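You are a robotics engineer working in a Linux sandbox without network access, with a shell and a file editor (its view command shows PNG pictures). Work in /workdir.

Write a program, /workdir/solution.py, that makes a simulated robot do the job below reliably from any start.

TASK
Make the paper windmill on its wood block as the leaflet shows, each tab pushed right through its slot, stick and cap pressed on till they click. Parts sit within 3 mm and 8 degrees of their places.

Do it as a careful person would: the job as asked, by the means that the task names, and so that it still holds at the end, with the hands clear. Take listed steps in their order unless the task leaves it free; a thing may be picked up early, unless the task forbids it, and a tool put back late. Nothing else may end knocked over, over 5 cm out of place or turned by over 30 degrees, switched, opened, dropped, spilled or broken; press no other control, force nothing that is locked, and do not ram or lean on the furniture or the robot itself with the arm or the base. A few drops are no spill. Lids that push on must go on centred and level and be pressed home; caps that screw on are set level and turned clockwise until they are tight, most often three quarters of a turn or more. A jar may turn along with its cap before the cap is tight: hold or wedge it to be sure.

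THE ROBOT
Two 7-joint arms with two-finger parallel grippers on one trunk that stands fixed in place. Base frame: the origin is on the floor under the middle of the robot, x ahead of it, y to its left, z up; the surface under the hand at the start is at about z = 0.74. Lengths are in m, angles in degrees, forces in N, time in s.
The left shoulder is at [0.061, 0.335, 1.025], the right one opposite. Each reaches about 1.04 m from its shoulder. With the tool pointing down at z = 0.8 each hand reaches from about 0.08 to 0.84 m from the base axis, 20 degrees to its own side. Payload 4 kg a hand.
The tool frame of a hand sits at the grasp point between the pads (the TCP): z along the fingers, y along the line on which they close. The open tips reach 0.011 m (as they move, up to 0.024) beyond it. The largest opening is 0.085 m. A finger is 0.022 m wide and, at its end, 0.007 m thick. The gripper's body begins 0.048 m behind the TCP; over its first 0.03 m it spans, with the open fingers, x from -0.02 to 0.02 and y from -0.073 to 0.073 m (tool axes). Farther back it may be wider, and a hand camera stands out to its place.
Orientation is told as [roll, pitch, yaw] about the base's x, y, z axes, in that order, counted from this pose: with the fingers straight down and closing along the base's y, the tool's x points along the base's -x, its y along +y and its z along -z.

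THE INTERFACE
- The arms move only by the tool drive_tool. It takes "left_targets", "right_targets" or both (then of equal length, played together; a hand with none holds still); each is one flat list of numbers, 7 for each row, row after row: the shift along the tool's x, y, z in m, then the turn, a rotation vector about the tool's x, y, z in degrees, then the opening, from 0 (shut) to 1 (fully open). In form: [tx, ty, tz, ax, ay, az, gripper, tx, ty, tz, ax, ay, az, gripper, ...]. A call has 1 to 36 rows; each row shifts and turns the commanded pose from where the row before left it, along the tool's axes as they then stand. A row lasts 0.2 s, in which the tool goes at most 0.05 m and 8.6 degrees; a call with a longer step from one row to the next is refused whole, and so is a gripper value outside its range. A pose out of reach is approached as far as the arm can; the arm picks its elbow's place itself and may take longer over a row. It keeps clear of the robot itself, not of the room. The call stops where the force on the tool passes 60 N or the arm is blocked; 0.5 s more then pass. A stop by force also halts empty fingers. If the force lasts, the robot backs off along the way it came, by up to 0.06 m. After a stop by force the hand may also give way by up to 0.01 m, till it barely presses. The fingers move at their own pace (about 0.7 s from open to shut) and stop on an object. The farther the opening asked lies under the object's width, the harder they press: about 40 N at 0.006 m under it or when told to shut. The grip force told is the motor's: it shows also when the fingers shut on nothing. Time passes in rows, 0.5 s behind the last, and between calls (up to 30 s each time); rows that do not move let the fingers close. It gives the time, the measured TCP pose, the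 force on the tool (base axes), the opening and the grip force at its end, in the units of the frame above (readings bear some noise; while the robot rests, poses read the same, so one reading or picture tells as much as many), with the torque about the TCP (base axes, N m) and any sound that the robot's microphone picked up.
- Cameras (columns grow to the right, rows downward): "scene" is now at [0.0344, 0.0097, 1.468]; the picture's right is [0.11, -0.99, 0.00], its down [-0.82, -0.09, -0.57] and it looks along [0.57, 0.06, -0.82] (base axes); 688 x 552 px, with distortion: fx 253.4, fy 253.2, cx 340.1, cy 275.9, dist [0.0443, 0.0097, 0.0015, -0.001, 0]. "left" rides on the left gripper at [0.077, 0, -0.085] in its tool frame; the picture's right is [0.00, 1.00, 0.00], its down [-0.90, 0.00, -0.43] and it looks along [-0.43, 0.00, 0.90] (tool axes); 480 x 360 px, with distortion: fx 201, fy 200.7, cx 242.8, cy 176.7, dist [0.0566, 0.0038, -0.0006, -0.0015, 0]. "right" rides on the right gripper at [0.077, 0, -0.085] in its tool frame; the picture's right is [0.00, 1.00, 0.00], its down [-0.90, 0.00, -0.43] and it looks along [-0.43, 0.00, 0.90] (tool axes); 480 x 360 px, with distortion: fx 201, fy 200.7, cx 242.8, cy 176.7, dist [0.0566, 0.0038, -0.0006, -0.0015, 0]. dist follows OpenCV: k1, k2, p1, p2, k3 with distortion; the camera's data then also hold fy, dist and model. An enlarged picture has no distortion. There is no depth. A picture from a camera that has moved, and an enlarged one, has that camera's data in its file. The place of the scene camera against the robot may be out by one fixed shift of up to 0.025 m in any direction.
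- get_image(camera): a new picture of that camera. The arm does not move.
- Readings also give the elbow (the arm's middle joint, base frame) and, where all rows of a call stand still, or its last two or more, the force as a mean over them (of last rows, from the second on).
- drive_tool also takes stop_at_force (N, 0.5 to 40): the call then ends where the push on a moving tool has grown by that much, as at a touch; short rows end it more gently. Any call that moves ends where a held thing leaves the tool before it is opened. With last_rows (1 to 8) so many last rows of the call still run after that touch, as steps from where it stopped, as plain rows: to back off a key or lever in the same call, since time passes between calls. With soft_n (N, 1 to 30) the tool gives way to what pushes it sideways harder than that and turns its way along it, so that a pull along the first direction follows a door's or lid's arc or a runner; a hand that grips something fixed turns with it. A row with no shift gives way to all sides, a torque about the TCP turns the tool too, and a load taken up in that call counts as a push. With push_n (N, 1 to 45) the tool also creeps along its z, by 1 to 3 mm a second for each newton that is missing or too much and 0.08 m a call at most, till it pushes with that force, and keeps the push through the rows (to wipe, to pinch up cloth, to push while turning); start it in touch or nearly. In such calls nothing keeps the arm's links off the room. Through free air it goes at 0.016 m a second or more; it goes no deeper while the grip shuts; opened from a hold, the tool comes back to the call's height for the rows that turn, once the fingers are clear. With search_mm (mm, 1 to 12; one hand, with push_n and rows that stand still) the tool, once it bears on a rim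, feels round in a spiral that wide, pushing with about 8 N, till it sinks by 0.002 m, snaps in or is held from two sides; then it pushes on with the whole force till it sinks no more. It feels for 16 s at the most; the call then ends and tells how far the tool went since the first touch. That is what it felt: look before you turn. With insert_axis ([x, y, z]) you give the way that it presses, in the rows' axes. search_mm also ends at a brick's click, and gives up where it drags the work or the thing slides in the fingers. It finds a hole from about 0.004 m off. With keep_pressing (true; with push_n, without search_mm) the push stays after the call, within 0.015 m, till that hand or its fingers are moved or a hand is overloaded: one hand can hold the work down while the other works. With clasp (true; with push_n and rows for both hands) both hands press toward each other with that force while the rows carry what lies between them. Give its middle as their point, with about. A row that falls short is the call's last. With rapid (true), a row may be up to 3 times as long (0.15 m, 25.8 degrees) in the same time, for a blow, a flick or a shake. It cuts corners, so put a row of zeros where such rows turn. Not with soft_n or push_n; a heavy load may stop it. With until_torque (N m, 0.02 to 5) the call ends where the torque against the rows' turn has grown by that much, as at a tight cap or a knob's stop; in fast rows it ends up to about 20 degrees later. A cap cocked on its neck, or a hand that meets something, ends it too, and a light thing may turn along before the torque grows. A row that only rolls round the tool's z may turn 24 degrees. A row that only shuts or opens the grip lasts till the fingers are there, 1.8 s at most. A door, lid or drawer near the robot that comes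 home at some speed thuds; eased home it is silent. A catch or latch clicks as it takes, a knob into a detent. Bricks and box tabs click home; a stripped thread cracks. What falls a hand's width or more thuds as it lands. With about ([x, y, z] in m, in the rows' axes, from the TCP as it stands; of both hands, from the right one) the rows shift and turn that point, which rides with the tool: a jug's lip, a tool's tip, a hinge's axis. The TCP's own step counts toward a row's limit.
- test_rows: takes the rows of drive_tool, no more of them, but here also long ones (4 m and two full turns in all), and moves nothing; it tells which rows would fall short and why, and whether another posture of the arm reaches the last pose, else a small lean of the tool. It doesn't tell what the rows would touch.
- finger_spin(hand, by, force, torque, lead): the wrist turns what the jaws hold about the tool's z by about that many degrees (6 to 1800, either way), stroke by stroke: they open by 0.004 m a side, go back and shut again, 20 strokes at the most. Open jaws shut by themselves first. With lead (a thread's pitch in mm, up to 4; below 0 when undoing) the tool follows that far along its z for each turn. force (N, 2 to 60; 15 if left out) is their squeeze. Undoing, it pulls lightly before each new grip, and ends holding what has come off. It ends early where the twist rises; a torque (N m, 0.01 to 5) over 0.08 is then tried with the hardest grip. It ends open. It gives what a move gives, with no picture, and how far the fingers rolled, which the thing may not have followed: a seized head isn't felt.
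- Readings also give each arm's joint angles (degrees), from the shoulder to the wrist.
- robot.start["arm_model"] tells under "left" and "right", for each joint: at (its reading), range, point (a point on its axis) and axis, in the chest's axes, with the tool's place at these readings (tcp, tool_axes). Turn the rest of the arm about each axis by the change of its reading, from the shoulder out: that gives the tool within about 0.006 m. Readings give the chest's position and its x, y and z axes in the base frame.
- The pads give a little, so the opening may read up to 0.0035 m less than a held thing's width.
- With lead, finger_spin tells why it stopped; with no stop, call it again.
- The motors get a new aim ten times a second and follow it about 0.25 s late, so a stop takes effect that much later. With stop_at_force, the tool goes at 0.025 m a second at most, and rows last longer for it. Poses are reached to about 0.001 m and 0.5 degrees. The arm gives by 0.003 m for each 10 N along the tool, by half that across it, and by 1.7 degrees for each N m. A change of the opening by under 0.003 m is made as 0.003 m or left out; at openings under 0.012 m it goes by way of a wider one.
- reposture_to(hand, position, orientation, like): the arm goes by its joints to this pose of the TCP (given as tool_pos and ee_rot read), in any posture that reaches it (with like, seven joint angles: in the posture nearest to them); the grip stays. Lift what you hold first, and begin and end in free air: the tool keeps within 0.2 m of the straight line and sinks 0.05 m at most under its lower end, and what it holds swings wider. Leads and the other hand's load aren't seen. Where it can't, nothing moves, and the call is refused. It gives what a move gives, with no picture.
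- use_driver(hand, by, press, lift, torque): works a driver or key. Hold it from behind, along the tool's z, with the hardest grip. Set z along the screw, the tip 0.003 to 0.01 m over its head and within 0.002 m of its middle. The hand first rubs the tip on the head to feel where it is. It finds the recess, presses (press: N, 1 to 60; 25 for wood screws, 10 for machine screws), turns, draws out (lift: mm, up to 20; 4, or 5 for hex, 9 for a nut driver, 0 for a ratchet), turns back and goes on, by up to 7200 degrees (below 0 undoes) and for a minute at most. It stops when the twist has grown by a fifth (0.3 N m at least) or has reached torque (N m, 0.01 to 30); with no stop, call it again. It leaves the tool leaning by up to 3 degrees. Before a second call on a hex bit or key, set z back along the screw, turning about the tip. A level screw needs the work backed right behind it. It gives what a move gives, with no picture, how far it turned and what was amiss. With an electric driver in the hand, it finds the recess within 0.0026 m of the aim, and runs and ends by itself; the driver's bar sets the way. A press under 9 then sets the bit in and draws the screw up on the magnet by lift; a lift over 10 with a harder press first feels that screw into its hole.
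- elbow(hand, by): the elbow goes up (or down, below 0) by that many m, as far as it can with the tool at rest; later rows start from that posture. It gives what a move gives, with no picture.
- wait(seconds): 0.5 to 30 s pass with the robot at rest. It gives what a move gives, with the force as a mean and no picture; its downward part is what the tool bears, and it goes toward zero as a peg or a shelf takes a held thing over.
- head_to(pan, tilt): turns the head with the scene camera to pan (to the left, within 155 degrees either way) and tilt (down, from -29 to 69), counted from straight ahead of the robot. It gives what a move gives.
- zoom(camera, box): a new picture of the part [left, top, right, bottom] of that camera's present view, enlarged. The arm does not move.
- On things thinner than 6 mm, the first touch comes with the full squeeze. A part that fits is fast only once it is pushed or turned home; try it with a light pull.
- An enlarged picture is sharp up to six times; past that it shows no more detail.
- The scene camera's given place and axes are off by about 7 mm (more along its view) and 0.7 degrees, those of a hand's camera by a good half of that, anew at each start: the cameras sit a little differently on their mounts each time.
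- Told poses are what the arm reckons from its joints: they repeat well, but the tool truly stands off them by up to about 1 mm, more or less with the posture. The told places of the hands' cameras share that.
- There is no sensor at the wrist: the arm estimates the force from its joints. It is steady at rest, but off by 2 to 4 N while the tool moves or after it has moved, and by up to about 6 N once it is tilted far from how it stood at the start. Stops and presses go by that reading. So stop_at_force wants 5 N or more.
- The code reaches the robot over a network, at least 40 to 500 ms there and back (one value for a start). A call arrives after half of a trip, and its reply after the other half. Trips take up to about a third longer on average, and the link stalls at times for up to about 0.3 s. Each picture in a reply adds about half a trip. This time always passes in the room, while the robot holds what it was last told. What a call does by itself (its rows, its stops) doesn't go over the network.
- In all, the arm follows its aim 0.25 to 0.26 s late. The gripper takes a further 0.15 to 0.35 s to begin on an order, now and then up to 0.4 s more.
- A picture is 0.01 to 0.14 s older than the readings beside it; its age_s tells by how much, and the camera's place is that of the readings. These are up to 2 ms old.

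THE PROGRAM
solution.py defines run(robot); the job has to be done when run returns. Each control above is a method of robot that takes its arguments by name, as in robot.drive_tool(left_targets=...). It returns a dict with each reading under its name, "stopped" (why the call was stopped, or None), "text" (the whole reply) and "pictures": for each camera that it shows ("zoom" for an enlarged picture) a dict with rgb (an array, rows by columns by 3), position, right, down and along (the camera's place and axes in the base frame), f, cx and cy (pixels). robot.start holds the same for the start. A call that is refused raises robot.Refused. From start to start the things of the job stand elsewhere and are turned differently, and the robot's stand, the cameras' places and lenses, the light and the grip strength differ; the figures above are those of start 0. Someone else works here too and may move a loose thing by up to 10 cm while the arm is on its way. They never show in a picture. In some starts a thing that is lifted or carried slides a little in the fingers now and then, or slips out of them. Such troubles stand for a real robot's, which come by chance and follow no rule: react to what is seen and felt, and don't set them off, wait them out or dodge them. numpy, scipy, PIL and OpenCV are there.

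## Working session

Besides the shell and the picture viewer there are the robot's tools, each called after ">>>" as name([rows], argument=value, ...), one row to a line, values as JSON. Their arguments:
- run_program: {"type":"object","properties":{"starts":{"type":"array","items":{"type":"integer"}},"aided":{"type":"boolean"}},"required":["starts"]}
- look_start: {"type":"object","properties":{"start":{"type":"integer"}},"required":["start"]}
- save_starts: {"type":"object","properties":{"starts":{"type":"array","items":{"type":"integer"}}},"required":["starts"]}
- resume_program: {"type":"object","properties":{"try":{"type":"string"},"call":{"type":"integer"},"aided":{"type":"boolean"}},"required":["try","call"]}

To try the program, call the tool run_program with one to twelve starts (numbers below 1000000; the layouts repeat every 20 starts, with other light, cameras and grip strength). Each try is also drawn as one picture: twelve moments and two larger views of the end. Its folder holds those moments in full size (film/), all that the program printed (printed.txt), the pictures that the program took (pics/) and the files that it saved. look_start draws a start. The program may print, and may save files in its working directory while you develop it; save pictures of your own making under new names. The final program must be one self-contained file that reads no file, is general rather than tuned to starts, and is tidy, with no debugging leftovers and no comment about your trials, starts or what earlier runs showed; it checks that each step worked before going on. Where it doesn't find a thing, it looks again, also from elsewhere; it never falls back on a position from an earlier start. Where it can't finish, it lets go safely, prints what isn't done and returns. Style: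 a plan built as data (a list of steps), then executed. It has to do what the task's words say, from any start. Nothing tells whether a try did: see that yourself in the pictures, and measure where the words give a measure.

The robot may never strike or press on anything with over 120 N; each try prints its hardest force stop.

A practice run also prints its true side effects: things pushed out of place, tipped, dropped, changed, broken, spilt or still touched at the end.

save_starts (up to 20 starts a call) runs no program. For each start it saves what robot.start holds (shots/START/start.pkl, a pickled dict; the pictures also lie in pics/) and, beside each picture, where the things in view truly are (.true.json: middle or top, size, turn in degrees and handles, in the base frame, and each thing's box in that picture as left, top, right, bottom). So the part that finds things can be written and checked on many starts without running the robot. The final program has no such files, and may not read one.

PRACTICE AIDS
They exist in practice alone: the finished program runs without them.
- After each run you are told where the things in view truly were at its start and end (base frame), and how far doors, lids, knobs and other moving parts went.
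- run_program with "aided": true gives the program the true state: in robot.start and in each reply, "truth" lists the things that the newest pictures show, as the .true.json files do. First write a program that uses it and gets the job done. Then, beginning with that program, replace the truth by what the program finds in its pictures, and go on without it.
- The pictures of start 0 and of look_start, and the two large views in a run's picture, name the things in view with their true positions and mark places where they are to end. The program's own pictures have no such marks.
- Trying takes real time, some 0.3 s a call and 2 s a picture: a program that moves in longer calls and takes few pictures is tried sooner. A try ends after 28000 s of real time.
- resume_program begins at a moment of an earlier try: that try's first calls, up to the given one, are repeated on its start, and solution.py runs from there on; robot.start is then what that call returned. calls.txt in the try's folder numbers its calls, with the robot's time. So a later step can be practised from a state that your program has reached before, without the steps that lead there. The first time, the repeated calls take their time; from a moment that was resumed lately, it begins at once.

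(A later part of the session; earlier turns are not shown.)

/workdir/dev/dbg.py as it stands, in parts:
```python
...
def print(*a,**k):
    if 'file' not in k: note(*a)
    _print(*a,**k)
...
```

```bash
cd /workdir; for s in 59 82 90 55 77; do echo == $s; grep -n "force on the tool" runs/043_start$s/log.txt | cut -c1-220; grep -E "brace" runs/043_start$s/notes.txt | cut -c1-200 | head -4; done; grep -E "clamp" runs/043_start59/notes.txt | head -8
```

```text
== 59
101:131 s11 244.0 l 8 [ 473.  -170.7  831.9] [0.3, -40.8, -70.2] w 0.0081 F [-0.3, -1.2, 2.0] J [  58   45   24  104 -103   33  -63] E [ 226   79 1319] stopped in row 8 (left hand): the force on the tool passed its limit
118:150 s11 275.8 r 15 [ 522.1 -227.6  856.3] [-45.0, 0.3, -158.5] w 0.0 F [1.9, 0.3, -0.8] J [-15  51  -7  83 -34  75  48] E [ 373 -418 1291] stopped in row 14 (left hand): the force on the tool passed its limit at 60 N
#99 brace [ 25.9  25.2 -10.7 117.3 -77.8  17.9 -72.2] 0.03 [ 60.42  27.34  35.79 118.51 -88.54  38.46 -67.27] 0.16
#134 brace [ 54.7  25.9  27.6 118.5 -87.8  34.3 -67.4] 0.15 [ 59.54  27.02  34.29 118.69 -88.83  37.51 -67.26] 0.16
== 82
136:171 s12 381.6 r 6 [ 520.2 -184.1  859.6] [-45.3, -0.4, -159.9] w 0.0 F [0.7, 1.5, -0.4] J [  6  50  21  86 -53  84  57] E [ 384 -303 1291] stopped in row 4 (left hand): the force on the tool passed its limit at 60 N 
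#99 brace [ 27.5  22.3   1.1 121.6 -80.6  26.9 -64.8] 0.07 [ 48.02  23.56  27.98 122.36 -85.34  37.75 -62.35] 0.16
== 90
212:262 s14 590.0 r 12 [ 460.  -265.3  836.4] [-22.1, 0.3, -159.0] w 0.0152 F [-0.3, -0.2, 1.9] J [ -45   90 -106  104   69   91  -41] E [ 349 -636 1035] stopped in row 12 (left hand): the force on the tool passed its li
#107 brace [ 49.5  23.9   6.7 119.  -90.7  19.1 -70. ] 0.07 [ 74.26  27.58  40.43 119.84 -93.58  34.59 -71.46] 0.16
#300 brace [ 54.4  24.1  12.8 119.  -90.5  21.4 -71.3] 0.08 [ 74.    27.52  39.83 119.66 -93.06  33.92 -72.25] 0.16
== 55
257:312 s14 642.9 r 5 [ 475.1 -289.9  889.3] [-45.2, -0.4, -157.5] w 0.0299 F [-2.5, -0.1, 0.5] J [ -50   96 -111   87   53   96  -24] E [ 321 -659  990] stopped in row 2 (left hand): the force on the tool passed its lim
#100 brace [ 39.3  24.6  -6.9 118.4 -89.4  13.4 -69.6] 0.05 [ 74.32  27.94  40.34 119.61 -93.92  34.58 -71.42] 0.16
#348 brace [ 53.6  24.2  11.3 118.7 -90.5  20.5 -71.2] 0.08 [ 73.32  27.33  38.33 119.39 -92.95  32.93 -72.32] 0.16
#414 brace [ 65.2  25.3  26.8 119.  -91.3  27.2 -72.2] 0.12 [ 74.72  27.71  40.24 119.23 -92.61  33.83 -72.82] 0.16
== 77
305:369 s14 788.4 l 8 [ 523.6 -119.   831.8] [0.6, -40.9, -70.6] w 0.0084 F [-2.1, 0.8, 2.4] J [ 23  46 -16 101 -85  13 -59] E [ 339  218 1319] stopped in row 7 (left hand): the force on the tool passed its limit at 60 N
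#99 brace [ 36.5  27.2  17.5 114.  -78.4  36.9 -67.5] 0.15 [ 41.19  27.81  24.15 114.23 -80.29  40.   -66.47] 0.16
#371 brace [ 19.6  27.   -5.6 113.4 -69.8  26.7 -73.1] 0.06 [ 43.47  28.16  27.03 114.25 -80.78  41.17 -66.55] 0.16
#103 clamp [ 0.55  0.88 -1.33] [-1.6  1.1  9.7] 8.1 [ 65.  47.  33.  95. -75.  36. -96.] 0.22
#114 clamp [ 1.2   0.4  -1.66] [-2.7  5.5 21.7] 8.1 [  58.   45.   25.  104. -104.   33.  -62.] 0.18
#131 clamp [ 1.13  0.32 -0.63] [-0.3 -1.2  2. ] 8.1 [  58.   45.   24.  104. -103.   33.  -63.] 0.18
#138 clamp [ 0.28  1.12 -1.31] [ 0.2 -1.2 10.1] 8.1 [ 64.  46.  32.  95. -74.  35. -96.] 0.22
#143 clamp [ 1.12 -0.79 -1.69] [-2.4  4.2 21.8] 8.1 [  57.   45.   23.  104. -103.   32.  -62.] 0.18
#147 clamp [ 0.83  0.66 -1.56] [-1.9  6.1 18.7] 8.1 [  57.   45.   22.  104. -103.   32.  -62.] 0.17
#154 clamp [ 0.93 -0.52 -1.25] [-0.3 -1.3  9.5] 8.1 [ 62.  46.  29.  94. -71.  34. -98.] 0.22
#165 clamp [ 1.16 -1.79 -1.62] [-0.9  1.3 22.1] 8.1 [  54.   45.   19.  104. -105.   30.  -59.] 0.17
```

```bash
cd /workdir; awk '$1>=124 && $1<=156' runs/043_start59/log.txt | cut -c1-230
```

```text
124 s11 229.7 r 18 [ 513.9 -237.1  845.1] [-33.4, 0.0, -160.8] w 0.0148 F [-0.2, 1.1, 0.2] J [-11  44  -5  91 -29  64  44] E [ 348 -391 1325] 
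125 s11 233.2 r 12 [ 506.6 -217.2  835.3] [-21.6, 0.3, -160.6] w 0.0151 F [1.8, -0.1, 1.3] J [ -1  39  -2  97 -25  53  35] E [ 327 -339 1350] 
126 s11 234.2 r 2 [ 506.5 -216.1  835.7] [-20.1, 0.0, -160.7] w 0.0151 F [2.7, -1.5, 1.5] J [  1  39  -1  97 -24  53  34] E [ 324 -332 1352] 
127 s11 235.2 r 2 [ 506.  -215.   836.1] [-18.2, 0.2, -160.2] w 0.0156 F [2.4, -1.8, 1.3] J [  3  38   0  98 -22  52  32] E [ 320 -324 1355]  heard: click
128 s11 238.4 r 8 [ 513.1 -236.   882.3] [-18.3, -0.2, -160.2] w 0.0341 F [0.7, 0.1, -2.3] J [  1  35   1  93 -20  60  31] E [ 300 -332 1370] 
129 s11 240.6 l 8 [ 470.9 -167.6  832.1] [0.1, -39.9, -70.0] w 0.0081 F [1.6, -1.5, 1.2] J [  58   45   24  104 -101   32  -65] E [ 223   79 1321] 
130 s11 241.6 l 2 [ 471.7 -170.3  832.5] [0.1, -39.7, -70.0] w 0.0081 F [0.9, 0.1, 1.3] J [  58   45   24  103 -100   32  -66] E [ 223   78 1320] 
131 s11 244.0 l 8 [ 473.  -170.7  831.9] [0.3, -40.8, -70.2] w 0.0081 F [-0.3, -1.2, 2.0] J [  58   45   24  104 -103   33  -63] E [ 226   79 1319] stopped in row 8 (left hand): the force on the tool passed its limit at 60 N (the 
132 s11 245.0 r 2 [ 513.3 -236.   904.4] [-18.3, -0.2, -160.2] w 0.0341 F [0.7, 0.1, -2.0] J [  1  33   1  92 -20  63  30] E [ 289 -332 1378] 
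133 s11 246.4 l 4 [ 473.5 -170.9  899.1] [0.3, -40.7, -70.1] w 0.0081 F [1.0, -2.6, -2.8] J [ 59  38  25 102 -86  32 -80] E [ 200  111 1355] 
134 s11 248.0 l 5 [432.6 -64.3 922.6] [0.1, -40.2, -69.9] w 0.0081 F [2.9, -2.1, -2.6] J [ 55  26  28 118 -88  34 -67] E [ 173  181 1402] 
135 s11 249.2 l 0 [432.5 -64.7 922.5] [0.1, -40.2, -69.9] w 0.0081 F [2.4, -1.9, -2.7] J [ 58  26  31 119 -88  36 -67] E [ 168  172 1400] 
136 s11 250.6 l 4 [ 463.9 -147.9  877.1] [-0.1, -30.0, -69.9] w 0.0081 F [-0.2, -1.1, -0.6] J [  65   40   35   97  -67   38 -101] E [ 182   82 1342] 
137 s11 251.8 l 3 [ 471.5 -169.9  836.1] [-0.1, -30.1, -69.8] w 0.0081 F [1.3, -3.3, -0.2] J [ 64  46  33  94 -73  36 -98] E [ 199   57 1313] 
138 s11 254.0 l 8 [ 472.4 -170.5  832.2] [0.0, -30.6, -69.8] w 0.0081 F [0.2, -1.2, 10.1] J [ 64  46  32  95 -74  35 -96] E [ 202   57 1312] 
139 s11 255.5 r 4 [ 495.1 -253.2  924.7] [-29.9, 0.0, -160.0] w 0.0601 F [0.8, 0.8, -1.4] J [-10  34  -2  91 -26  72  40] E [ 292 -374 1373] 
141 s11 258.7 l 8 [ 472.  -170.2  832.8] [0.0, -30.2, -69.9] w 0.0081 F [1.8, -3.9, 1.5] J [ 64  46  32  94 -73  36 -97] E [ 200   56 1312] 
142 s11 260.4 l 5 [ 469.8 -167.7  832.6] [0.0, -39.6, -70.3] w 0.0081 F [1.1, -2.4, 0.5] J [  57   45   23  104 -100   32  -65] E [ 226   84 1323] 
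143 s11 262.5 l 8 [ 471.7 -168.1  830.9] [0.3, -40.6, -70.4] w 0.0081 F [-2.4, 4.2, 21.8] J [  57   45   23  104 -103   32  -62] E [ 229   83 1320] 
145 s11 265.6 l 8 [ 470.5 -167.9  832.5] [0.3, -39.9, -70.4] w 0.0081 F [1.9, -1.8, 1.4] J [  57   45   22  104 -101   31  -64] E [ 227   84 1323] 
146 s11 266.6 l 2 [ 471.6 -170.1  832.4] [0.2, -39.7, -70.3] w 0.0081 F [0.7, 0.2, 2.4] J [  57   45   22  103 -100   31  -65] E [ 228   83 1322] 
147 s11 268.8 l 8 [ 472.7 -170.4  831. ] [0.0, -40.7, -69.7] w 0.0081 F [-1.9, 6.1, 18.7] J [  57   45   22  104 -103   32  -62] E [ 230   83 1320] 
148 s11 270.2 r 4 [ 527.5 -249.3  884.7] [-45.0, -0.2, -158.3] w 0.0 F [0.7, 0.8, -0.4] J [-16  49  -6  80 -32  81  47] E [ 365 -423 1299] 
149 s11 272.4 r 4 [ 524.6 -242.1  859.7] [-44.9, 0.3, -158.2] w 0.0 F [0.1, 0.0, -1.1] J [-16  51  -6  82 -33  77  49] E [ 373 -424 1290] 
150 s11 275.8 r 15 [ 522.1 -227.6  856.3] [-45.0, 0.3, -158.5] w 0.0 F [1.9, 0.3, -0.8] J [-15  51  -7  83 -34  75  48] E [ 373 -418 1291] stopped in row 14 (left hand): the force on the tool passed its limit at 60 N (the readings
151 s11 277.1 r 3 [ 521.2 -227.7  898. ] [-45.0, 0.4, -158.5] w 0.0 F [0.9, 0.9, -2.4] J [-15  47  -7  82 -33  79  45] E [ 355 -414 1313] 
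152 s11 279.3 l 8 [ 473.6 -171.1  832.1] [-0.1, -40.7, -69.6] w 0.0081 F [0.7, 0.0, 1.8] J [  56   45   22  104 -103   31  -63] E [ 230   84 1321] 
153 s11 281.1 l 6 [ 472.  -171.6  833.2] [0.2, -30.1, -70.2] w 0.0081 F [0.3, -0.8, 0.5] J [ 63  46  29  94 -71  34 -98] E [ 206   62 1315] 
154 s11 283.3 l 8 [ 473.1 -172.2  832.3] [0.0, -30.4, -69.9] w 0.0081 F [-0.3, -1.3, 9.5] J [ 62  46  29  94 -71  34 -98] E [ 208   63 1314] 
155 s11 285.6 r 4 [ 493.7 -252.3  924.7] [-29.9, -0.2, -160.1] w 0.0603 F [0.6, -0.5, -1.7] J [-10  34  -3  91 -26  72  39] E [ 291 -376 1374] 
```

```bash
cd /workdir; show(){ awk -v a=$2 -v b=$3 '{n=substr($1,2)+0} n>=a && n<=b' runs/043_start$1/notes.txt | cut -c1-170; }; echo 59; show 59 120 152; echo 82; show 82 160 172; echo 90; show 90 250 263; echo 55; show 55 300 313; echo 77; show 77 355 370
```

```text
59
#120 C- 44.9 57.2 tilt 2 F 2.0 clicks 1 L [-1.6, 5.0, 20.9]
#122 wheel [ 1.1   0.19 -1.73 -1.07  0.55] 0.62
#122 creased 1.0 (42, 58)
#124 C 43.7 143.3 tilt 2 F 1.1 clicks 1 L [-1.6, 5.1, 21.6]
#125 ((66, 157.5, 2 67.9 154.6 tilt 0 F 2.2 clicks 1 L [-1.5, 4.8, 21.1]
#126 ((69, 156, 20) 69.5 154.1 tilt 0 F 3.4 clicks 1 L [-1.7, 5.2, 21.3]
#127 ((72, 154.5, 1 70.5 153.8 tilt 1 F 3.3 clicks 2 L [-1.9, 5.2, 21.3]
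#131    call 131 stopped in row 8 (left hand): the force on the tool passed its limit at 60 N (the readings
#131 clamp [ 1.13  0.32 -0.63] [-0.3 -1.2  2. ] 8.1 [  58.   45.   24.  104. -103.   33.  -63.] 0.18
#131 Trying to fold vane 1 and push its tab through its slot: the left hand did not get the card pressed down.
#134 brace [ 54.7  25.9  27.6 118.5 -87.8  34.3 -67.4] 0.15 [ 59.54  27.02  34.29 118.69 -88.83  37.51 -67.26] 0.16
#138 clamp [ 0.28  1.12 -1.31] [ 0.2 -1.2 10.1] 8.1 [ 64.  46.  32.  95. -74.  35. -96.] 0.22
#140 wheel [-1.54 -0.03 -1.63 -1.15  1.77] 0.66
#140 to turn -1.22
#143 clamp [ 1.12 -0.79 -1.69] [-2.4  4.2 21.8] 8.1 [  57.   45.   23.  104. -103.   32.  -62.] 0.18
#144 wheel [ 0.34 -0.23 -0.82 -0.9   0.53] 0.65
#147 clamp [ 0.83  0.66 -1.56] [-1.9  6.1 18.7] 8.1 [  57.   45.   22.  104. -103.   32.  -62.] 0.17
#150    call 150 stopped in row 14 (left hand): the force on the tool passed its limit at 60 N (the reading
#150 Trying to fold vane 1 and push its tab through its slot: the right hand was stopped on its way: stopped in row 14 (left hand): the force on the tool passed its limit
82
#160 C 47.4 140.1 tilt 1 F 1.1 clicks 2 L [1.8, -5.1, 13.4]
#161 ((66, 157.5, 2 68.7 154.4 tilt 1 F 2.9 clicks 2 L [-1.2, 1.0, 21.2]
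#162 ((69, 156, 20) 69.6 154.1 tilt 1 F 5.3 clicks 2 L [-1.5, 1.1, 21.4]
#163 ((72, 154.5, 1 70.5 153.8 tilt 1 F 5.0 clicks 3 L [-1.8, 1.7, 21.7]
#167 clamp [ 1.75  0.06 -1.69] [-4.7  4.4 22.1] 8.0 [  47.   42.   15.  110. -106.   31.  -51.] 0.17
#170 seat 39.0 83.3 147.3 tilt 3 F 15.3 clicks 3 L [-2.8, 5.0, 23.5]
#170    at [47.11 23.99 33.6 ] [10.77  0.7  10.8 ] [-2.8  5.  23.5]
#171    call 171 stopped in row 4 (left hand): the force on the tool passed its limit at 60 N (the readings
#171 Trying to fold vane 2 and push its tab through its slot: the right hand was stopped on its way: stopped in row 4 (left hand): the force on the tool passed its limit 
90
#250 clamp [ 2.88 -2.09 -1.96] [-0.4  5.8 22.1] 8.8 [  61.   45.   16.  104. -112.   24.  -58.] 0.15
#252 wheel [ 3.65 -1.84 -0.27  0.01  0.89] 0.53
#252 creased 0.44 (36, 61)
#254 A 8.0 116.5 tilt 2 F 1.7 clicks 4 L [0.0, 5.6, 22.6]
#256 B 94.1 58.1 tilt 2 F 1.0 clicks 4 L [0.4, 5.9, 22.1]
#257 C- 45.7 58.1 tilt 1 F 0.9 clicks 4 L [0.9, 5.1, 20.4]
#259 wheel [ 0.19  0.25 -0.69  0.34  0.92] 0.53
#259 creased 1.0 (42, 64)
#261 C 45.8 143.5 tilt 1 F 2.3 clicks 4 L [0.7, 5.6, 22.3]
#262    call 262 stopped in row 12 (left hand): the force on the tool passed its limit at 60 N (the reading
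#262 Trying to fold vane 4 and push its tab through its slot: the right hand was stopped on its way: stopped in row 12 (left hand): the force on the tool passed its limit
55
#301 clamp [ 1.63 -2.02 -1.04] [-1.4  4.4 21.4] 8.3 [  59.   44.   13.  103. -110.   21.  -59.] 0.13
#304 seat 39.0 78.1 151.5 tilt 5 F 9.0 clicks 6 L [-1.9, 4.7, 20.7]
#304    at [42.96 23.45 30.58] [6.91 0.56 5.7 ] [-1.9  4.7 20.7]
#307 wheel [ 0.43 -0.32  3.51  1.1   1.97] 0.51
#307 seen 75.0 75.1 151.4 tilt 3 F 2.0 clicks 6 L [0.0, 2.8, 18.7]
#310 seat 37.0 84.8 146.1 tilt 5 F 13.5 clicks 6 L [-2.5, 5.1, 20.3]
#310    at [43.99 24.27 31.66] [10.4   0.64  8.6 ] [-2.5  5.1 20.3]
#312    call 312 stopped in row 2 (left hand): the force on the tool passed its limit at 60 N (the readings
#312 Trying to fold vane 4 and push its tab through its slot: the right hand was stopped on its way: stopped in row 2 (left hand): the force on the tool passed its limit 
77
#356 clamp [ 0.82 -0.01 -0.81] [-4.7  6.7 21.8] 8.4 [ 28.  45.  -8. 100. -88.  18. -60.] 0.1
#359 seat 39.0 82.0 148.4 tilt 6 F 7.8 clicks 8 L [-5.0, 5.6, 22.1]
#359    at [41.26 22.02 30.53] [4.37 0.08 6.5 ] [-5.   5.6 22.1]
#362 wheel [0.18 0.1  2.79 0.73 3.21] 0.49
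#362 seen 0.0 50.6 145.3 tilt 3 F 2.8 clicks 8 L [-4.9, 5.2, 23.1]
#362 Trying to fold vane 4 and push its tab through its slot: the tab has come out of its slot.
#365 clamp [ 0.91 -0.6   0.41] [-2.5 -0.1 10.1] 8.4 [ 44.  45.  13.  92. -58.  30. -98.] 0.21
#366 wheel [-0.78  1.72  0.49 -0.76  0.42] 0.51
#366 to turn -2.68
#369    call 369 stopped in row 7 (left hand): the force on the tool passed its limit at 60 N (the readings
#369 clamp [ 0.63 -1.09  0.41] [-2.1  0.8  2.4] 8.4 [ 23.  46. -16. 101. -85.  13. -59.] 0.08
#369 Trying to fold vane 4 and push its tab through its slot: the left hand did not get the card pressed down.
```

```bash
cd /workdir; ls runs/043_start59; sed -n 128,134p runs/043_start59/calls.txt | cut -c1-400; grep -l "force on the tool" runs/0[3-4]*/printed.txt | while read f; do d=$(dirname $f); echo $d $(grep -c "call .*force on the tool" $f) $(grep "call .*force on the tool" $f | awk '{print $2}'); done
```

```text
calls.txt
film
film.png
job_s0.pkl
job_s1.pkl
job_s10.pkl
job_s11.pkl
job_s12.pkl
job_s13.pkl
job_s14.pkl
job_s15.pkl
job_s16.pkl
job_s17.pkl
job_s18.pkl
job_s19.pkl
job_s2.pkl
job_s20.pkl
job_s21.pkl
job_s22.pkl
job_s3.pkl
job_s4.pkl
job_s5.pkl
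job_s6.pkl
job_s7.pkl
job_s8.pkl
job_s9.pkl
log.txt
notes.txt
pics
printed.txt
solution.py
v
128 238.4 s drive_tool
129 240.6 s drive_tool
130 241.6 s drive_tool
131 244.0 s drive_tool
132 245.0 s drive_tool
133 246.4 s drive_tool
134 248.0 s drive_tool
runs/031_start20 1 157
runs/032_start1 2 19 29
runs/036_start38 1 283
runs/036_start39 1 152
runs/037_start39 1 129
runs/038_start39 1 129
runs/040_start49 2 161 172
runs/040_start60 2 199 242
runs/041_start69 1 135
runs/043_start55 1 312
runs/043_start59 2 131 150
runs/043_start77 1 369
runs/043_start82 1 171
runs/043_start90 1 262
```

```bash
cd /workdir; cat > /tmp/st.py <<'E'
import re,sys,glob,numpy as np
num=lambda s:[float(x) for x in re.findall(r'-?\d+\.?\d*',s)]
c,s_=np.cos(np.radians(-70)),np.sin(np.radians(-70))
for d in sorted(glob.glob('runs/%s_start*'%sys.argv[1])):
    L=open(d+'/notes.txt').read().splitlines(); step=0; cl=None; w=None; prew=None
    for i,l in enumerate(L):
        t=l.split()
        if len(t)<2: continue
        if t[1]=='==': step=int(t[3][1:])+1
        if t[1]=='clamp': cl=num(l)[1:4]
        if t[1]=='wheel': w=num(l)[1:6]
        if t[1]=='seat': st=num(l); prew=w
        if t[1]=='at': at=num(l)[1:7]
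        if t[1]=='seen':
            n=num(l); fw=lambda w:-w[2]*s_+w[3]*c; sd=lambda w:w[2]*c+w[3]*s_
            if len(sys.argv)>2 and n[2]>81: continue
            print(d[-2:],'s%d'%step,t[0],'d',st[1],'dur %.0f/%.0f tilt %d'%tuple(st[2:5]),'| after %.1f/%.1f'%tuple(n[2:4]),'| at %.0f %.0f %.0f F %.0f %.0f %.0f'%tuple(at),'| cl fw %.1f sd %.1f z %.1f'%(cl[0]*c+cl[1]*s_,-cl[0]*s_+cl[1]*c,cl[2]),'| tilt fw %.1f->%.1f sd %.1f'%(fw(prew),fw(w),sd(w)))
E
python3 /tmp/st.py 043
```

```text
54 s11 #141 d 39.0 dur 85/146 tilt 3 | after 84.6/146.2 | at 46 25 32 F 10 1 8 | cl fw 0.4 sd 1.2 z -2.5 | tilt fw -1.7->-0.0 sd -0.6
54 s12 #177 d 39.0 dur 81/149 tilt 5 | after 78.3/149.1 | at 42 24 30 F 7 -0 5 | cl fw 1.5 sd 1.1 z -2.5 | tilt fw 0.3->1.3 sd -0.2
54 s12 #183 d 37.0 dur 85/146 tilt 4 | after 84.6/146.2 | at 45 24 31 F 12 1 9 | cl fw 1.5 sd 1.1 z -2.5 | tilt fw 1.3->1.5 sd -0.7
54 s13 #219 d 39.0 dur 84/147 tilt 3 | after 83.5/147.1 | at 46 24 33 F 11 -0 11 | cl fw 1.3 sd 1.0 z -2.0 | tilt fw -1.0->0.2 sd -0.7
54 s14 #255 d 39.0 dur 82/148 tilt 4 | after 82.0/148.4 | at 46 26 31 F 11 -1 8 | cl fw 2.1 sd 0.8 z -2.5 | tilt fw -1.6->1.6 sd -0.6
54 s14 #261 d 37.0 dur 85/146 tilt 2 | after 84.6/146.2 | at 44 25 32 F 11 0 7 | cl fw 2.1 sd 0.8 z -2.5 | tilt fw 1.6->2.3 sd -0.4
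55 s11 #138 d 39.0 dur 82/149 tilt 8 | after 77.4/149.0 | at 41 23 30 F 5 -0 7 | cl fw 1.1 sd 0.7 z -1.1 | tilt fw -1.1->3.1 sd 0.2
55 s11 #144 d 37.0 dur 85/146 tilt 2 | after 84.6/146.2 | at 43 25 32 F 13 1 10 | cl fw 1.1 sd 0.7 z -1.1 | tilt fw 3.1->6.1 sd 0.7
55 s12 #180 d 39.0 dur 78/151 tilt 4 | after 77.8/151.4 | at 43 23 31 F 7 0 6 | cl fw 1.1 sd 1.1 z -0.9 | tilt fw 0.5->2.8 sd 0.2
55 s12 #186 d 37.0 dur 81/149 tilt 6 | after 48.5/146.4 | at 41 23 30 F 6 1 7 | cl fw 1.1 sd 1.1 z -0.9 | tilt fw 2.8->2.9 sd 0.3
55 s12 #216 d 39.0 dur 78/151 tilt 5 | after 77.4/151.4 | at 43 24 30 F 7 -1 5 | cl fw 2.4 sd 0.5 z -1.2 | tilt fw -0.1->3.4 sd 0.2
55 s12 #222 d 37.0 dur 78/151 tilt 5 | after 74.1/151.1 | at 42 23 30 F 8 0 5 | cl fw 2.4 sd 0.5 z -1.2 | tilt fw 3.4->7.8 sd -0.2
55 s12 #228 d 35.0 dur 79/151 tilt 8 | after 76.4/151.0 | at 42 24 31 F 10 0 9 | cl fw 2.4 sd 0.5 z -1.2 | tilt fw 7.8->7.6 sd -0.1
55 s13 #264 d 39.0 dur 81/149 tilt 8 | after 75.4/149.0 | at 42 24 30 F 5 -1 6 | cl fw 1.9 sd 1.0 z -0.9 | tilt fw -0.2->3.7 sd 0.2
55 s13 #270 d 37.0 dur 83/147 tilt 8 | after 83.2/147.3 | at 43 25 31 F 11 3 11 | cl fw 1.9 sd 1.0 z -0.9 | tilt fw 3.7->9.1 sd -1.0
55 s14 #307 d 39.0 dur 78/152 tilt 5 | after 75.1/151.4 | at 43 23 31 F 7 1 6 | cl fw 2.5 sd 0.8 z -1.0 | tilt fw 0.5->3.7 sd 0.2
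55 s14 #337 d 39.0 dur 85/146 tilt 0 | after 84.6/146.2 | at 46 24 32 F 12 1 8 | cl fw 2.0 sd 1.2 z -1.0 | tilt fw 1.2->3.0 sd 0.7
55 s15 #384 d 39.0 dur 79/151 tilt 7 | after 75.6/150.8 | at 43 23 30 F 4 0 6 | cl fw 1.8 sd 1.4 z -0.9 | tilt fw 0.3->3.5 sd 0.3
55 s15 #390 d 37.0 dur 79/151 tilt 5 | after 76.7/150.6 | at 42 23 30 F 8 -1 6 | cl fw 1.8 sd 1.4 z -0.9 | tilt fw 3.5->3.4 sd -0.3
55 s15 #396 d 35.0 dur 80/150 tilt 5 | after 74.3/150.2 | at 40 24 30 F 11 0 8 | cl fw 1.8 sd 1.4 z -0.9 | tilt fw 3.4->4.9 sd -0.3
55 s15 #445 d 39.0 dur 81/149 tilt 7 | after 75.5/149.1 | at 42 22 30 F 6 -0 8 | cl fw 2.3 sd 1.3 z -1.1 | tilt fw 0.2->7.9 sd 0.7
55 s15 #451 d 37.0 dur 81/149 tilt 7 | after 76.5/149.0 | at 41 24 31 F 9 0 8 | cl fw 2.3 sd 1.3 z -1.1 | tilt fw 7.9->7.3 sd 0.1
55 s15 #457 d 35.0 dur 82/149 tilt 7 | after 77.7/148.8 | at 42 24 30 F 11 0 10 | cl fw 2.3 sd 1.3 z -1.1 | tilt fw 7.3->7.3 sd 0.0
55 s15 #481 d 39.0 dur 85/146 tilt 4 | after 84.6/146.2 | at 45 23 32 F 9 1 9 | cl fw 0.6 sd 0.6 z -1.2 | tilt fw 0.3->2.4 sd 0.7
56 s11 #139 d 39.0 dur 78/152 tilt 3 | after 76.5/151.5 | at 42 22 31 F 8 0 5 | cl fw 0.5 sd 1.2 z -1.6 | tilt fw -0.5->1.7 sd -0.0
56 s11 #145 d 37.0 dur 85/146 tilt 1 | after 84.6/146.2 | at 45 24 32 F 12 2 6 | cl fw 0.5 sd 1.2 z -1.6 | tilt fw 1.7->2.1 sd 0.1
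56 s12 #183 d 39.0 dur 82/149 tilt 4 | after 80.6/148.6 | at 41 22 30 F 5 -0 2 | cl fw 0.3 sd 1.4 z -1.7 | tilt fw 0.3->1.0 sd -0.5
56 s12 #189 d 37.0 dur 85/146 tilt 4 | after 81.9/147.2 | at 43 23 32 F 11 -1 7 | cl fw 0.3 sd 1.4 z -1.7 | tilt fw 1.0->1.6 sd -0.9
56 s12 #195 d 35.0 dur 85/146 tilt 3 | after 84.5/146.2 | at 43 23 32 F 12 1 9 | cl fw 0.3 sd 1.4 z -1.7 | tilt fw 1.6->3.2 sd -0.5
56 s13 #232 d 39.0 dur 79/150 tilt 4 | after 79.4/150.4 | at 46 24 32 F 10 1 6 | cl fw 1.4 sd 1.5 z -1.7 | tilt fw -0.3->1.9 sd -0.7
56 s13 #238 d 37.0 dur 84/147 tilt 4 | after 83.6/147.0 | at 45 23 31 F 12 2 7 | cl fw 1.4 sd 1.5 z -1.7 | tilt fw 1.9->2.2 sd -0.9
56 s14 #276 d 39.0 dur 84/147 tilt 2 | after 84.0/146.6 | at 45 23 32 F 10 0 6 | cl fw -0.0 sd 1.7 z -1.8 | tilt fw 0.2->1.2 sd 0.4
57 s11 #139 d 39.0 dur 82/148 tilt 2 | after 82.4/148.0 | at 46 24 32 F 11 1 6 | cl fw -1.1 sd 1.8 z -1.8 | tilt fw -1.0->0.2 sd 0.2
57 s12 #175 d 39.0 dur 77/152 tilt 3 | after 77.0/151.7 | at 43 23 31 F 6 1 2 | cl fw 0.7 sd 1.5 z -1.8 | tilt fw 0.2->1.5 sd 0.3
57 s12 #181 d 37.0 dur 83/148 tilt 4 | after 82.9/147.4 | at 45 24 32 F 10 1 6 | cl fw 0.7 sd 1.5 z -1.8 | tilt fw 1.5->2.1 sd -0.2
57 s13 #217 d 39.0 dur 78/152 tilt 3 | after 77.8/151.4 | at 42 24 31 F 6 0 2 | cl fw 2.7 sd 2.1 z -1.7 | tilt fw -0.3->2.6 sd -0.2
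57 s13 #223 d 37.0 dur 83/148 tilt 5 | after 82.8/147.6 | at 44 23 31 F 10 2 5 | cl fw 2.7 sd 2.1 z -1.7 | tilt fw 2.6->3.7 sd -0.2
57 s14 #259 d 39.0 dur 78/151 tilt 3 | after 78.3/151.2 | at 47 23 32 F 10 1 6 | cl fw 0.9 sd 2.3 z -1.6 | tilt fw -0.7->0.4 sd -0.3
57 s14 #265 d 37.0 dur 85/146 tilt 1 | after 84.6/146.2 | at 45 23 32 F 11 1 6 | cl fw 0.9 sd 2.3 z -1.6 | tilt fw 0.4->1.5 sd 0.3
58 s11 #144 d 39.0 dur 78/152 tilt 4 | after 78.0/151.5 | at 43 23 31 F 7 1 5 | cl fw 2.3 sd 1.6 z -1.6 | tilt fw -1.7->1.9 sd 0.3
58 s11 #150 d 37.0 dur 85/146 tilt 1 | after 84.6/146.2 | at 45 25 32 F 12 2 8 | cl fw 2.3 sd 1.6 z -1.6 | tilt fw 1.9->2.3 sd 0.0
58 s12 #185 d 39.0 dur 78/152 tilt 4 | after 78.0/151.5 | at 44 23 30 F 6 1 4 | cl fw 3.2 sd 1.4 z -1.6 | tilt fw -0.8->2.5 sd -0.0
58 s12 #191 d 37.0 dur 81/150 tilt 4 | after 80.6/149.5 | at 42 23 30 F 8 1 4 | cl fw 3.2 sd 1.4 z -1.6 | tilt fw 2.5->3.0 sd 0.3
58 s12 #197 d 35.0 dur 82/148 tilt 6 | after 79.0/148.3 | at 41 24 29 F 9 1 6 | cl fw 3.2 sd 1.4 z -1.6 | tilt fw 3.0->4.5 sd 0.6
58 s13 #232 d 39.0 dur 78/151 tilt 4 | after 78.4/151.2 | at 47 24 32 F 11 2 6 | cl fw 1.7 sd 1.6 z -1.6 | tilt fw -0.5->2.0 sd 0.0
58 s13 #238 d 37.0 dur 85/146 tilt 4 | after 84.6/146.2 | at 44 24 32 F 12 2 8 | cl fw 1.7 sd 1.6 z -1.6 | tilt fw 2.0->2.3 sd -0.2
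58 s14 #275 d 39.0 dur 82/148 tilt 4 | after 80.7/148.4 | at 47 24 31 F 10 0 7 | cl fw 2.5 sd 0.5 z -1.8 | tilt fw -0.9->2.1 sd 0.4
58 s14 #281 d 37.0 dur 85/146 tilt 1 | after 84.6/146.2 | at 45 24 32 F 15 1 11 | cl fw 2.5 sd 0.5 z -1.8 | tilt fw 2.1->2.8 sd 0.9
58 s15 #323 d 39.0 dur 85/146 tilt 4 | after 84.6/146.2 | at 45 22 33 F 11 2 8 | cl fw 1.8 sd 1.1 z -1.6 | tilt fw 0.1->1.3 sd 0.3
59 s11 #175 d 39.0 dur 85/146 tilt 0 | after 84.6/146.2 | at 48 23 32 F 12 3 6 | cl fw 0.3 sd 1.8 z -1.7 | tilt fw -0.5->1.3 sd 0.4
59 s12 #212 d 39.0 dur 85/146 tilt 6 | after 84.6/146.2 | at 46 24 32 F 12 1 9 | cl fw -0.4 sd 1.4 z -1.6 | tilt fw 0.2->1.3 sd 0.8
59 s13 #248 d 39.0 dur 84/147 tilt 6 | after 84.3/146.4 | at 45 25 32 F 8 3 6 | cl fw 1.0 sd 1.1 z -1.2 | tilt fw 0.1->2.9 sd 0.6
59 s14 #283 d 39.0 dur 85/146 tilt 4 | after 84.6/146.2 | at 47 23 32 F 11 3 9 | cl fw 0.2 sd 1.3 z -1.5 | tilt fw 0.8->1.1 sd 0.8
76 s11 #140 d 39.0 dur 84/147 tilt 3 | after 83.8/146.8 | at 46 23 32 F 10 2 4 | cl fw 0.2 sd 1.9 z -2.2 | tilt fw -1.7->1.5 sd -0.7
76 s12 #177 d 39.0 dur 82/149 tilt 4 | after 81.5/148.8 | at 46 24 33 F 12 3 7 | cl fw -0.4 sd 1.9 z -2.1 | tilt fw -0.6->0.6 sd -0.4
76 s12 #183 d 37.0 dur 85/146 tilt 3 | after 84.6/146.2 | at 45 23 32 F 10 3 6 | cl fw -0.4 sd 1.9 z -2.1 | tilt fw 0.6->0.8 sd -0.6
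76 s13 #220 d 39.0 dur 83/148 tilt 3 | after 82.9/147.6 | at 46 23 33 F 11 1 7 | cl fw -0.5 sd 1.9 z -2.3 | tilt fw -0.1->1.0 sd -0.9
76 s14 #257 d 39.0 dur 84/147 tilt 2 | after 83.6/147.0 | at 46 23 32 F 11 1 4 | cl fw 0.1 sd 0.9 z -2.5 | tilt fw -0.5->0.9 sd -0.1
77 s11 #138 d 39.0 dur 84/147 tilt 4 | after 83.5/147.1 | at 47 25 32 F 10 5 9 | cl fw -0.9 sd 1.8 z -0.5 | tilt fw 0.0->2.0 sd 0.4
77 s12 #173 d 39.0 dur 84/147 tilt 6 | after 77.0/149.0 | at 41 23 31 F 3 3 4 | cl fw -1.0 sd 1.5 z -0.7 | tilt fw 1.0->3.0 sd 1.0
77 s12 #179 d 37.0 dur 83/148 tilt 8 | after 75.2/149.0 | at 41 23 31 F 8 2 9 | cl fw -1.0 sd 1.5 z -0.7 | tilt fw 3.0->4.3 sd 1.2
77 s12 #214 d 39.0 dur 78/151 tilt 5 | after 73.7/150.8 | at 43 24 32 F 3 3 4 | cl fw -0.6 sd 1.6 z -0.7 | tilt fw 1.4->2.4 sd 0.6
77 s12 #220 d 37.0 dur 82/148 tilt 7 | after 53.3/144.7 | at 41 24 31 F 7 3 5 | cl fw -0.6 sd 1.6 z -0.7 | tilt fw 2.4->4.1 sd 0.8
77 s12 #248 d 39.0 dur 79/151 tilt 5 | after 77.2/150.6 | at 43 22 30 F 8 3 6 | cl fw -1.1 sd 1.9 z -0.5 | tilt fw 0.9->1.4 sd 0.6
77 s12 #254 d 37.0 dur 85/146 tilt 6 | after 83.4/146.6 | at 45 25 32 F 12 4 11 | cl fw -1.1 sd 1.9 z -0.5 | tilt fw 1.4->3.2 sd 0.4
77 s13 #291 d 39.0 dur 78/151 tilt 4 | after 78.3/151.2 | at 47 25 33 F 10 4 9 | cl fw -0.2 sd 1.4 z -0.5 | tilt fw 0.5->2.8 sd 0.3
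77 s13 #297 d 37.0 dur 84/147 tilt 6 | after 83.9/146.7 | at 45 24 32 F 11 5 8 | cl fw -0.2 sd 1.4 z -0.5 | tilt fw 2.8->4.7 sd 0.7
77 s14 #334 d 39.0 dur 81/149 tilt 4 | after 74.9/149.1 | at 47 24 32 F 11 3 9 | cl fw -0.0 sd 1.2 z -0.8 | tilt fw 0.7->2.8 sd 0.7
77 s14 #362 d 39.0 dur 82/148 tilt 6 | after 50.6/145.3 | at 41 22 31 F 4 0 6 | cl fw 0.3 sd 0.8 z -0.8 | tilt fw 0.4->2.9 sd 0.3
77 s14 #396 d 39.0 dur 80/150 tilt 3 | after 80.4/149.6 | at 47 24 32 F 11 2 10 | cl fw -0.9 sd 1.9 z -0.3 | tilt fw -0.6->1.6 sd 0.7
77 s14 #402 d 37.0 dur 85/146 tilt 1 | after 84.6/146.2 | at 46 24 31 F 12 3 11 | cl fw -0.9 sd 1.9 z -0.3 | tilt fw 1.6->2.2 sd 0.4
82 s11 #136 d 39.0 dur 85/146 tilt 3 | after 84.6/146.2 | at 46 24 33 F 10 3 12 | cl fw 0.2 sd 0.6 z -1.8 | tilt fw -0.5->0.1 sd -1.0
82 s12 #190 d 39.0 dur 85/146 tilt 1 | after 84.6/146.2 | at 47 25 32 F 11 4 11 | cl fw -1.0 sd 1.3 z -1.9 | tilt fw -1.6->-0.4 sd -0.3
82 s13 #225 d 39.0 dur 84/147 tilt 3 | after 84.6/146.2 | at 45 25 33 F 10 3 8 | cl fw -0.0 sd 1.3 z -1.8 | tilt fw -1.1->0.1 sd -0.5
82 s14 #260 d 39.0 dur 85/146 tilt 2 | after 84.6/146.2 | at 47 24 34 F 12 1 12 | cl fw -1.0 sd 1.4 z -0.8 | tilt fw -0.4->-0.3 sd -0.5
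83 s11 #134 d 39.0 dur 77/152 tilt 4 | after 76.0/151.9 | at 43 24 30 F 7 1 2 | cl fw 1.2 sd 1.9 z -1.7 | tilt fw -0.1->2.4 sd -0.6
83 s11 #140 d 37.0 dur 83/147 tilt 3 | after 83.5/147.1 | at 45 24 32 F 11 4 6 | cl fw 1.2 sd 1.9 z -1.7 | tilt fw 2.4->2.9 sd -0.5
83 s12 #176 d 39.0 dur 74/153 tilt 5 | after 74.5/152.5 | at 44 23 29 F 7 2 1 | cl fw 2.8 sd 1.8 z -1.5 | tilt fw 0.3->3.9 sd -0.7
83 s12 #182 d 37.0 dur 78/151 tilt 5 | after 78.1/151.3 | at 42 24 30 F 8 3 2 | cl fw 2.8 sd 1.8 z -1.5 | tilt fw 3.9->4.1 sd -0.4
83 s12 #188 d 35.0 dur 79/151 tilt 6 | after 78.1/150.8 | at 41 23 29 F 10 1 4 | cl fw 2.8 sd 1.8 z -1.5 | tilt fw 4.1->6.2 sd -0.4
83 s12 #212 d 39.0 dur 80/150 tilt 5 | after 77.3/150.3 | at 47 25 32 F 11 3 6 | cl fw 1.6 sd 1.9 z -1.5 | tilt fw 0.2->3.2 sd -0.2
83 s12 #218 d 37.0 dur 80/150 tilt 5 | after 79.2/150.0 | at 46 23 31 F 12 2 6 | cl fw 1.6 sd 1.9 z -1.5 | tilt fw 3.2->6.7 sd 0.3
83 s12 #224 d 35.0 dur 80/150 tilt 6 | after 79.2/149.7 | at 41 23 30 F 10 3 4 | cl fw 1.6 sd 1.9 z -1.5 | tilt fw 6.7->6.9 sd -0.1
83 s13 #261 d 39.0 dur 82/148 tilt 4 | after 82.5/147.9 | at 45 24 32 F 11 3 7 | cl fw -0.3 sd 1.3 z -1.4 | tilt fw 0.8->1.2 sd -0.1
83 s13 #267 d 37.0 dur 85/146 tilt 2 | after 84.6/146.2 | at 44 24 31 F 13 1 6 | cl fw -0.3 sd 1.3 z -1.4 | tilt fw 1.2->2.0 sd -0.5
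83 s14 #304 d 39.0 dur 80/150 tilt 4 | after 51.5/145.9 | at 46 25 32 F 11 2 6 | cl fw 1.7 sd 1.3 z -1.4 | tilt fw -0.1->3.5 sd 0.6
83 s14 #328 d 39.0 dur 82/148 tilt 3 | after 82.2/148.2 | at 46 24 33 F 10 1 6 | cl fw 0.4 sd 1.5 z -1.4 | tilt fw 0.1->1.7 sd -0.2
83 s14 #334 d 37.0 dur 85/146 tilt 2 | after 84.6/146.2 | at 45 24 32 F 12 3 6 | cl fw 0.4 sd 1.5 z -1.4 | tilt fw 1.7->1.9 sd -0.0
83 s15 #377 d 39.0 dur 85/146 tilt 3 | after 84.6/146.2 | at 45 22 32 F 11 3 7 | cl fw 0.7 sd 1.1 z -1.4 | tilt fw 0.5->2.3 sd 0.0
89 s11 #157 d 39.0 dur 85/146 tilt 3 | after 84.6/146.2 | at 45 24 32 F 10 1 9 | cl fw -0.7 sd 1.1 z -1.8 | tilt fw -0.2->0.7 sd -0.1
89 s12 #193 d 39.0 dur 80/150 tilt 5 | after 77.7/150.4 | at 41 23 30 F 5 0 6 | cl fw -0.3 sd 1.2 z -1.8 | tilt fw 0.0->1.9 sd -0.2
89 s12 #199 d 37.0 dur 84/146 tilt 8 | after 81.2/147.5 | at 39 23 30 F 5 -1 7 | cl fw -0.3 sd 1.2 z -1.8 | tilt fw 1.9->3.9 sd 0.0
89 s12 #205 d 35.0 dur 85/146 tilt 7 | after 84.6/146.2 | at 38 22 28 F 4 -1 7 | cl fw -0.3 sd 1.2 z -1.8 | tilt fw 3.9->4.4 sd 0.2
89 s13 #242 d 39.0 dur 83/148 tilt 3 | after 83.2/147.4 | at 46 23 32 F 11 -0 9 | cl fw -1.1 sd 1.2 z -1.8 | tilt fw -0.3->1.1 sd -0.1
89 s14 #283 d 39.0 dur 85/146 tilt 1 | after 84.6/146.2 | at 45 22 33 F 10 -1 8 | cl fw -0.6 sd 1.5 z -1.8 | tilt fw -0.1->0.5 sd -0.1
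90 s11 #146 d 39.0 dur 85/146 tilt 2 | after 84.6/146.2 | at 46 25 31 F 9 2 10 | cl fw -0.4 sd 0.6 z -1.9 | tilt fw -2.6->0.6 sd -0.1
90 s12 #183 d 39.0 dur 82/149 tilt 5 | after 78.2/148.6 | at 42 23 31 F 3 0 7 | cl fw 0.3 sd 1.5 z -1.8 | tilt fw -0.6->0.6 sd -0.7
90 s12 #189 d 37.0 dur 85/146 tilt 4 | after 82.0/147.2 | at 44 24 32 F 11 4 12 | cl fw 0.3 sd 1.5 z -1.8 | tilt fw 0.6->0.7 sd -0.9
90 s12 #195 d 35.0 dur 85/146 tilt 4 | after 80.5/147.7 | at 43 25 33 F 12 3 11 | cl fw 0.3 sd 1.5 z -1.8 | tilt fw 0.7->2.0 sd -0.3
90 s13 #237 d 39.0 dur 85/146 tilt 2 | after 84.6/146.2 | at 46 24 33 F 10 3 12 | cl fw -1.0 sd 1.2 z -1.9 | tilt fw -1.2->0.2 sd -0.9
90 s14 #288 d 39.0 dur 85/146 tilt 2 | after 84.6/146.2 | at 46 24 33 F 11 1 13 | cl fw -0.4 sd 1.3 z -2.1 | tilt fw -1.0->1.4 sd 0.0
90 s15 #332 d 39.0 dur 85/146 tilt 3 | after 84.6/146.2 | at 46 24 34 F 10 3 12 | cl fw -0.4 sd 1.1 z -1.9 | tilt fw -1.8->1.1 sd -0.3
```

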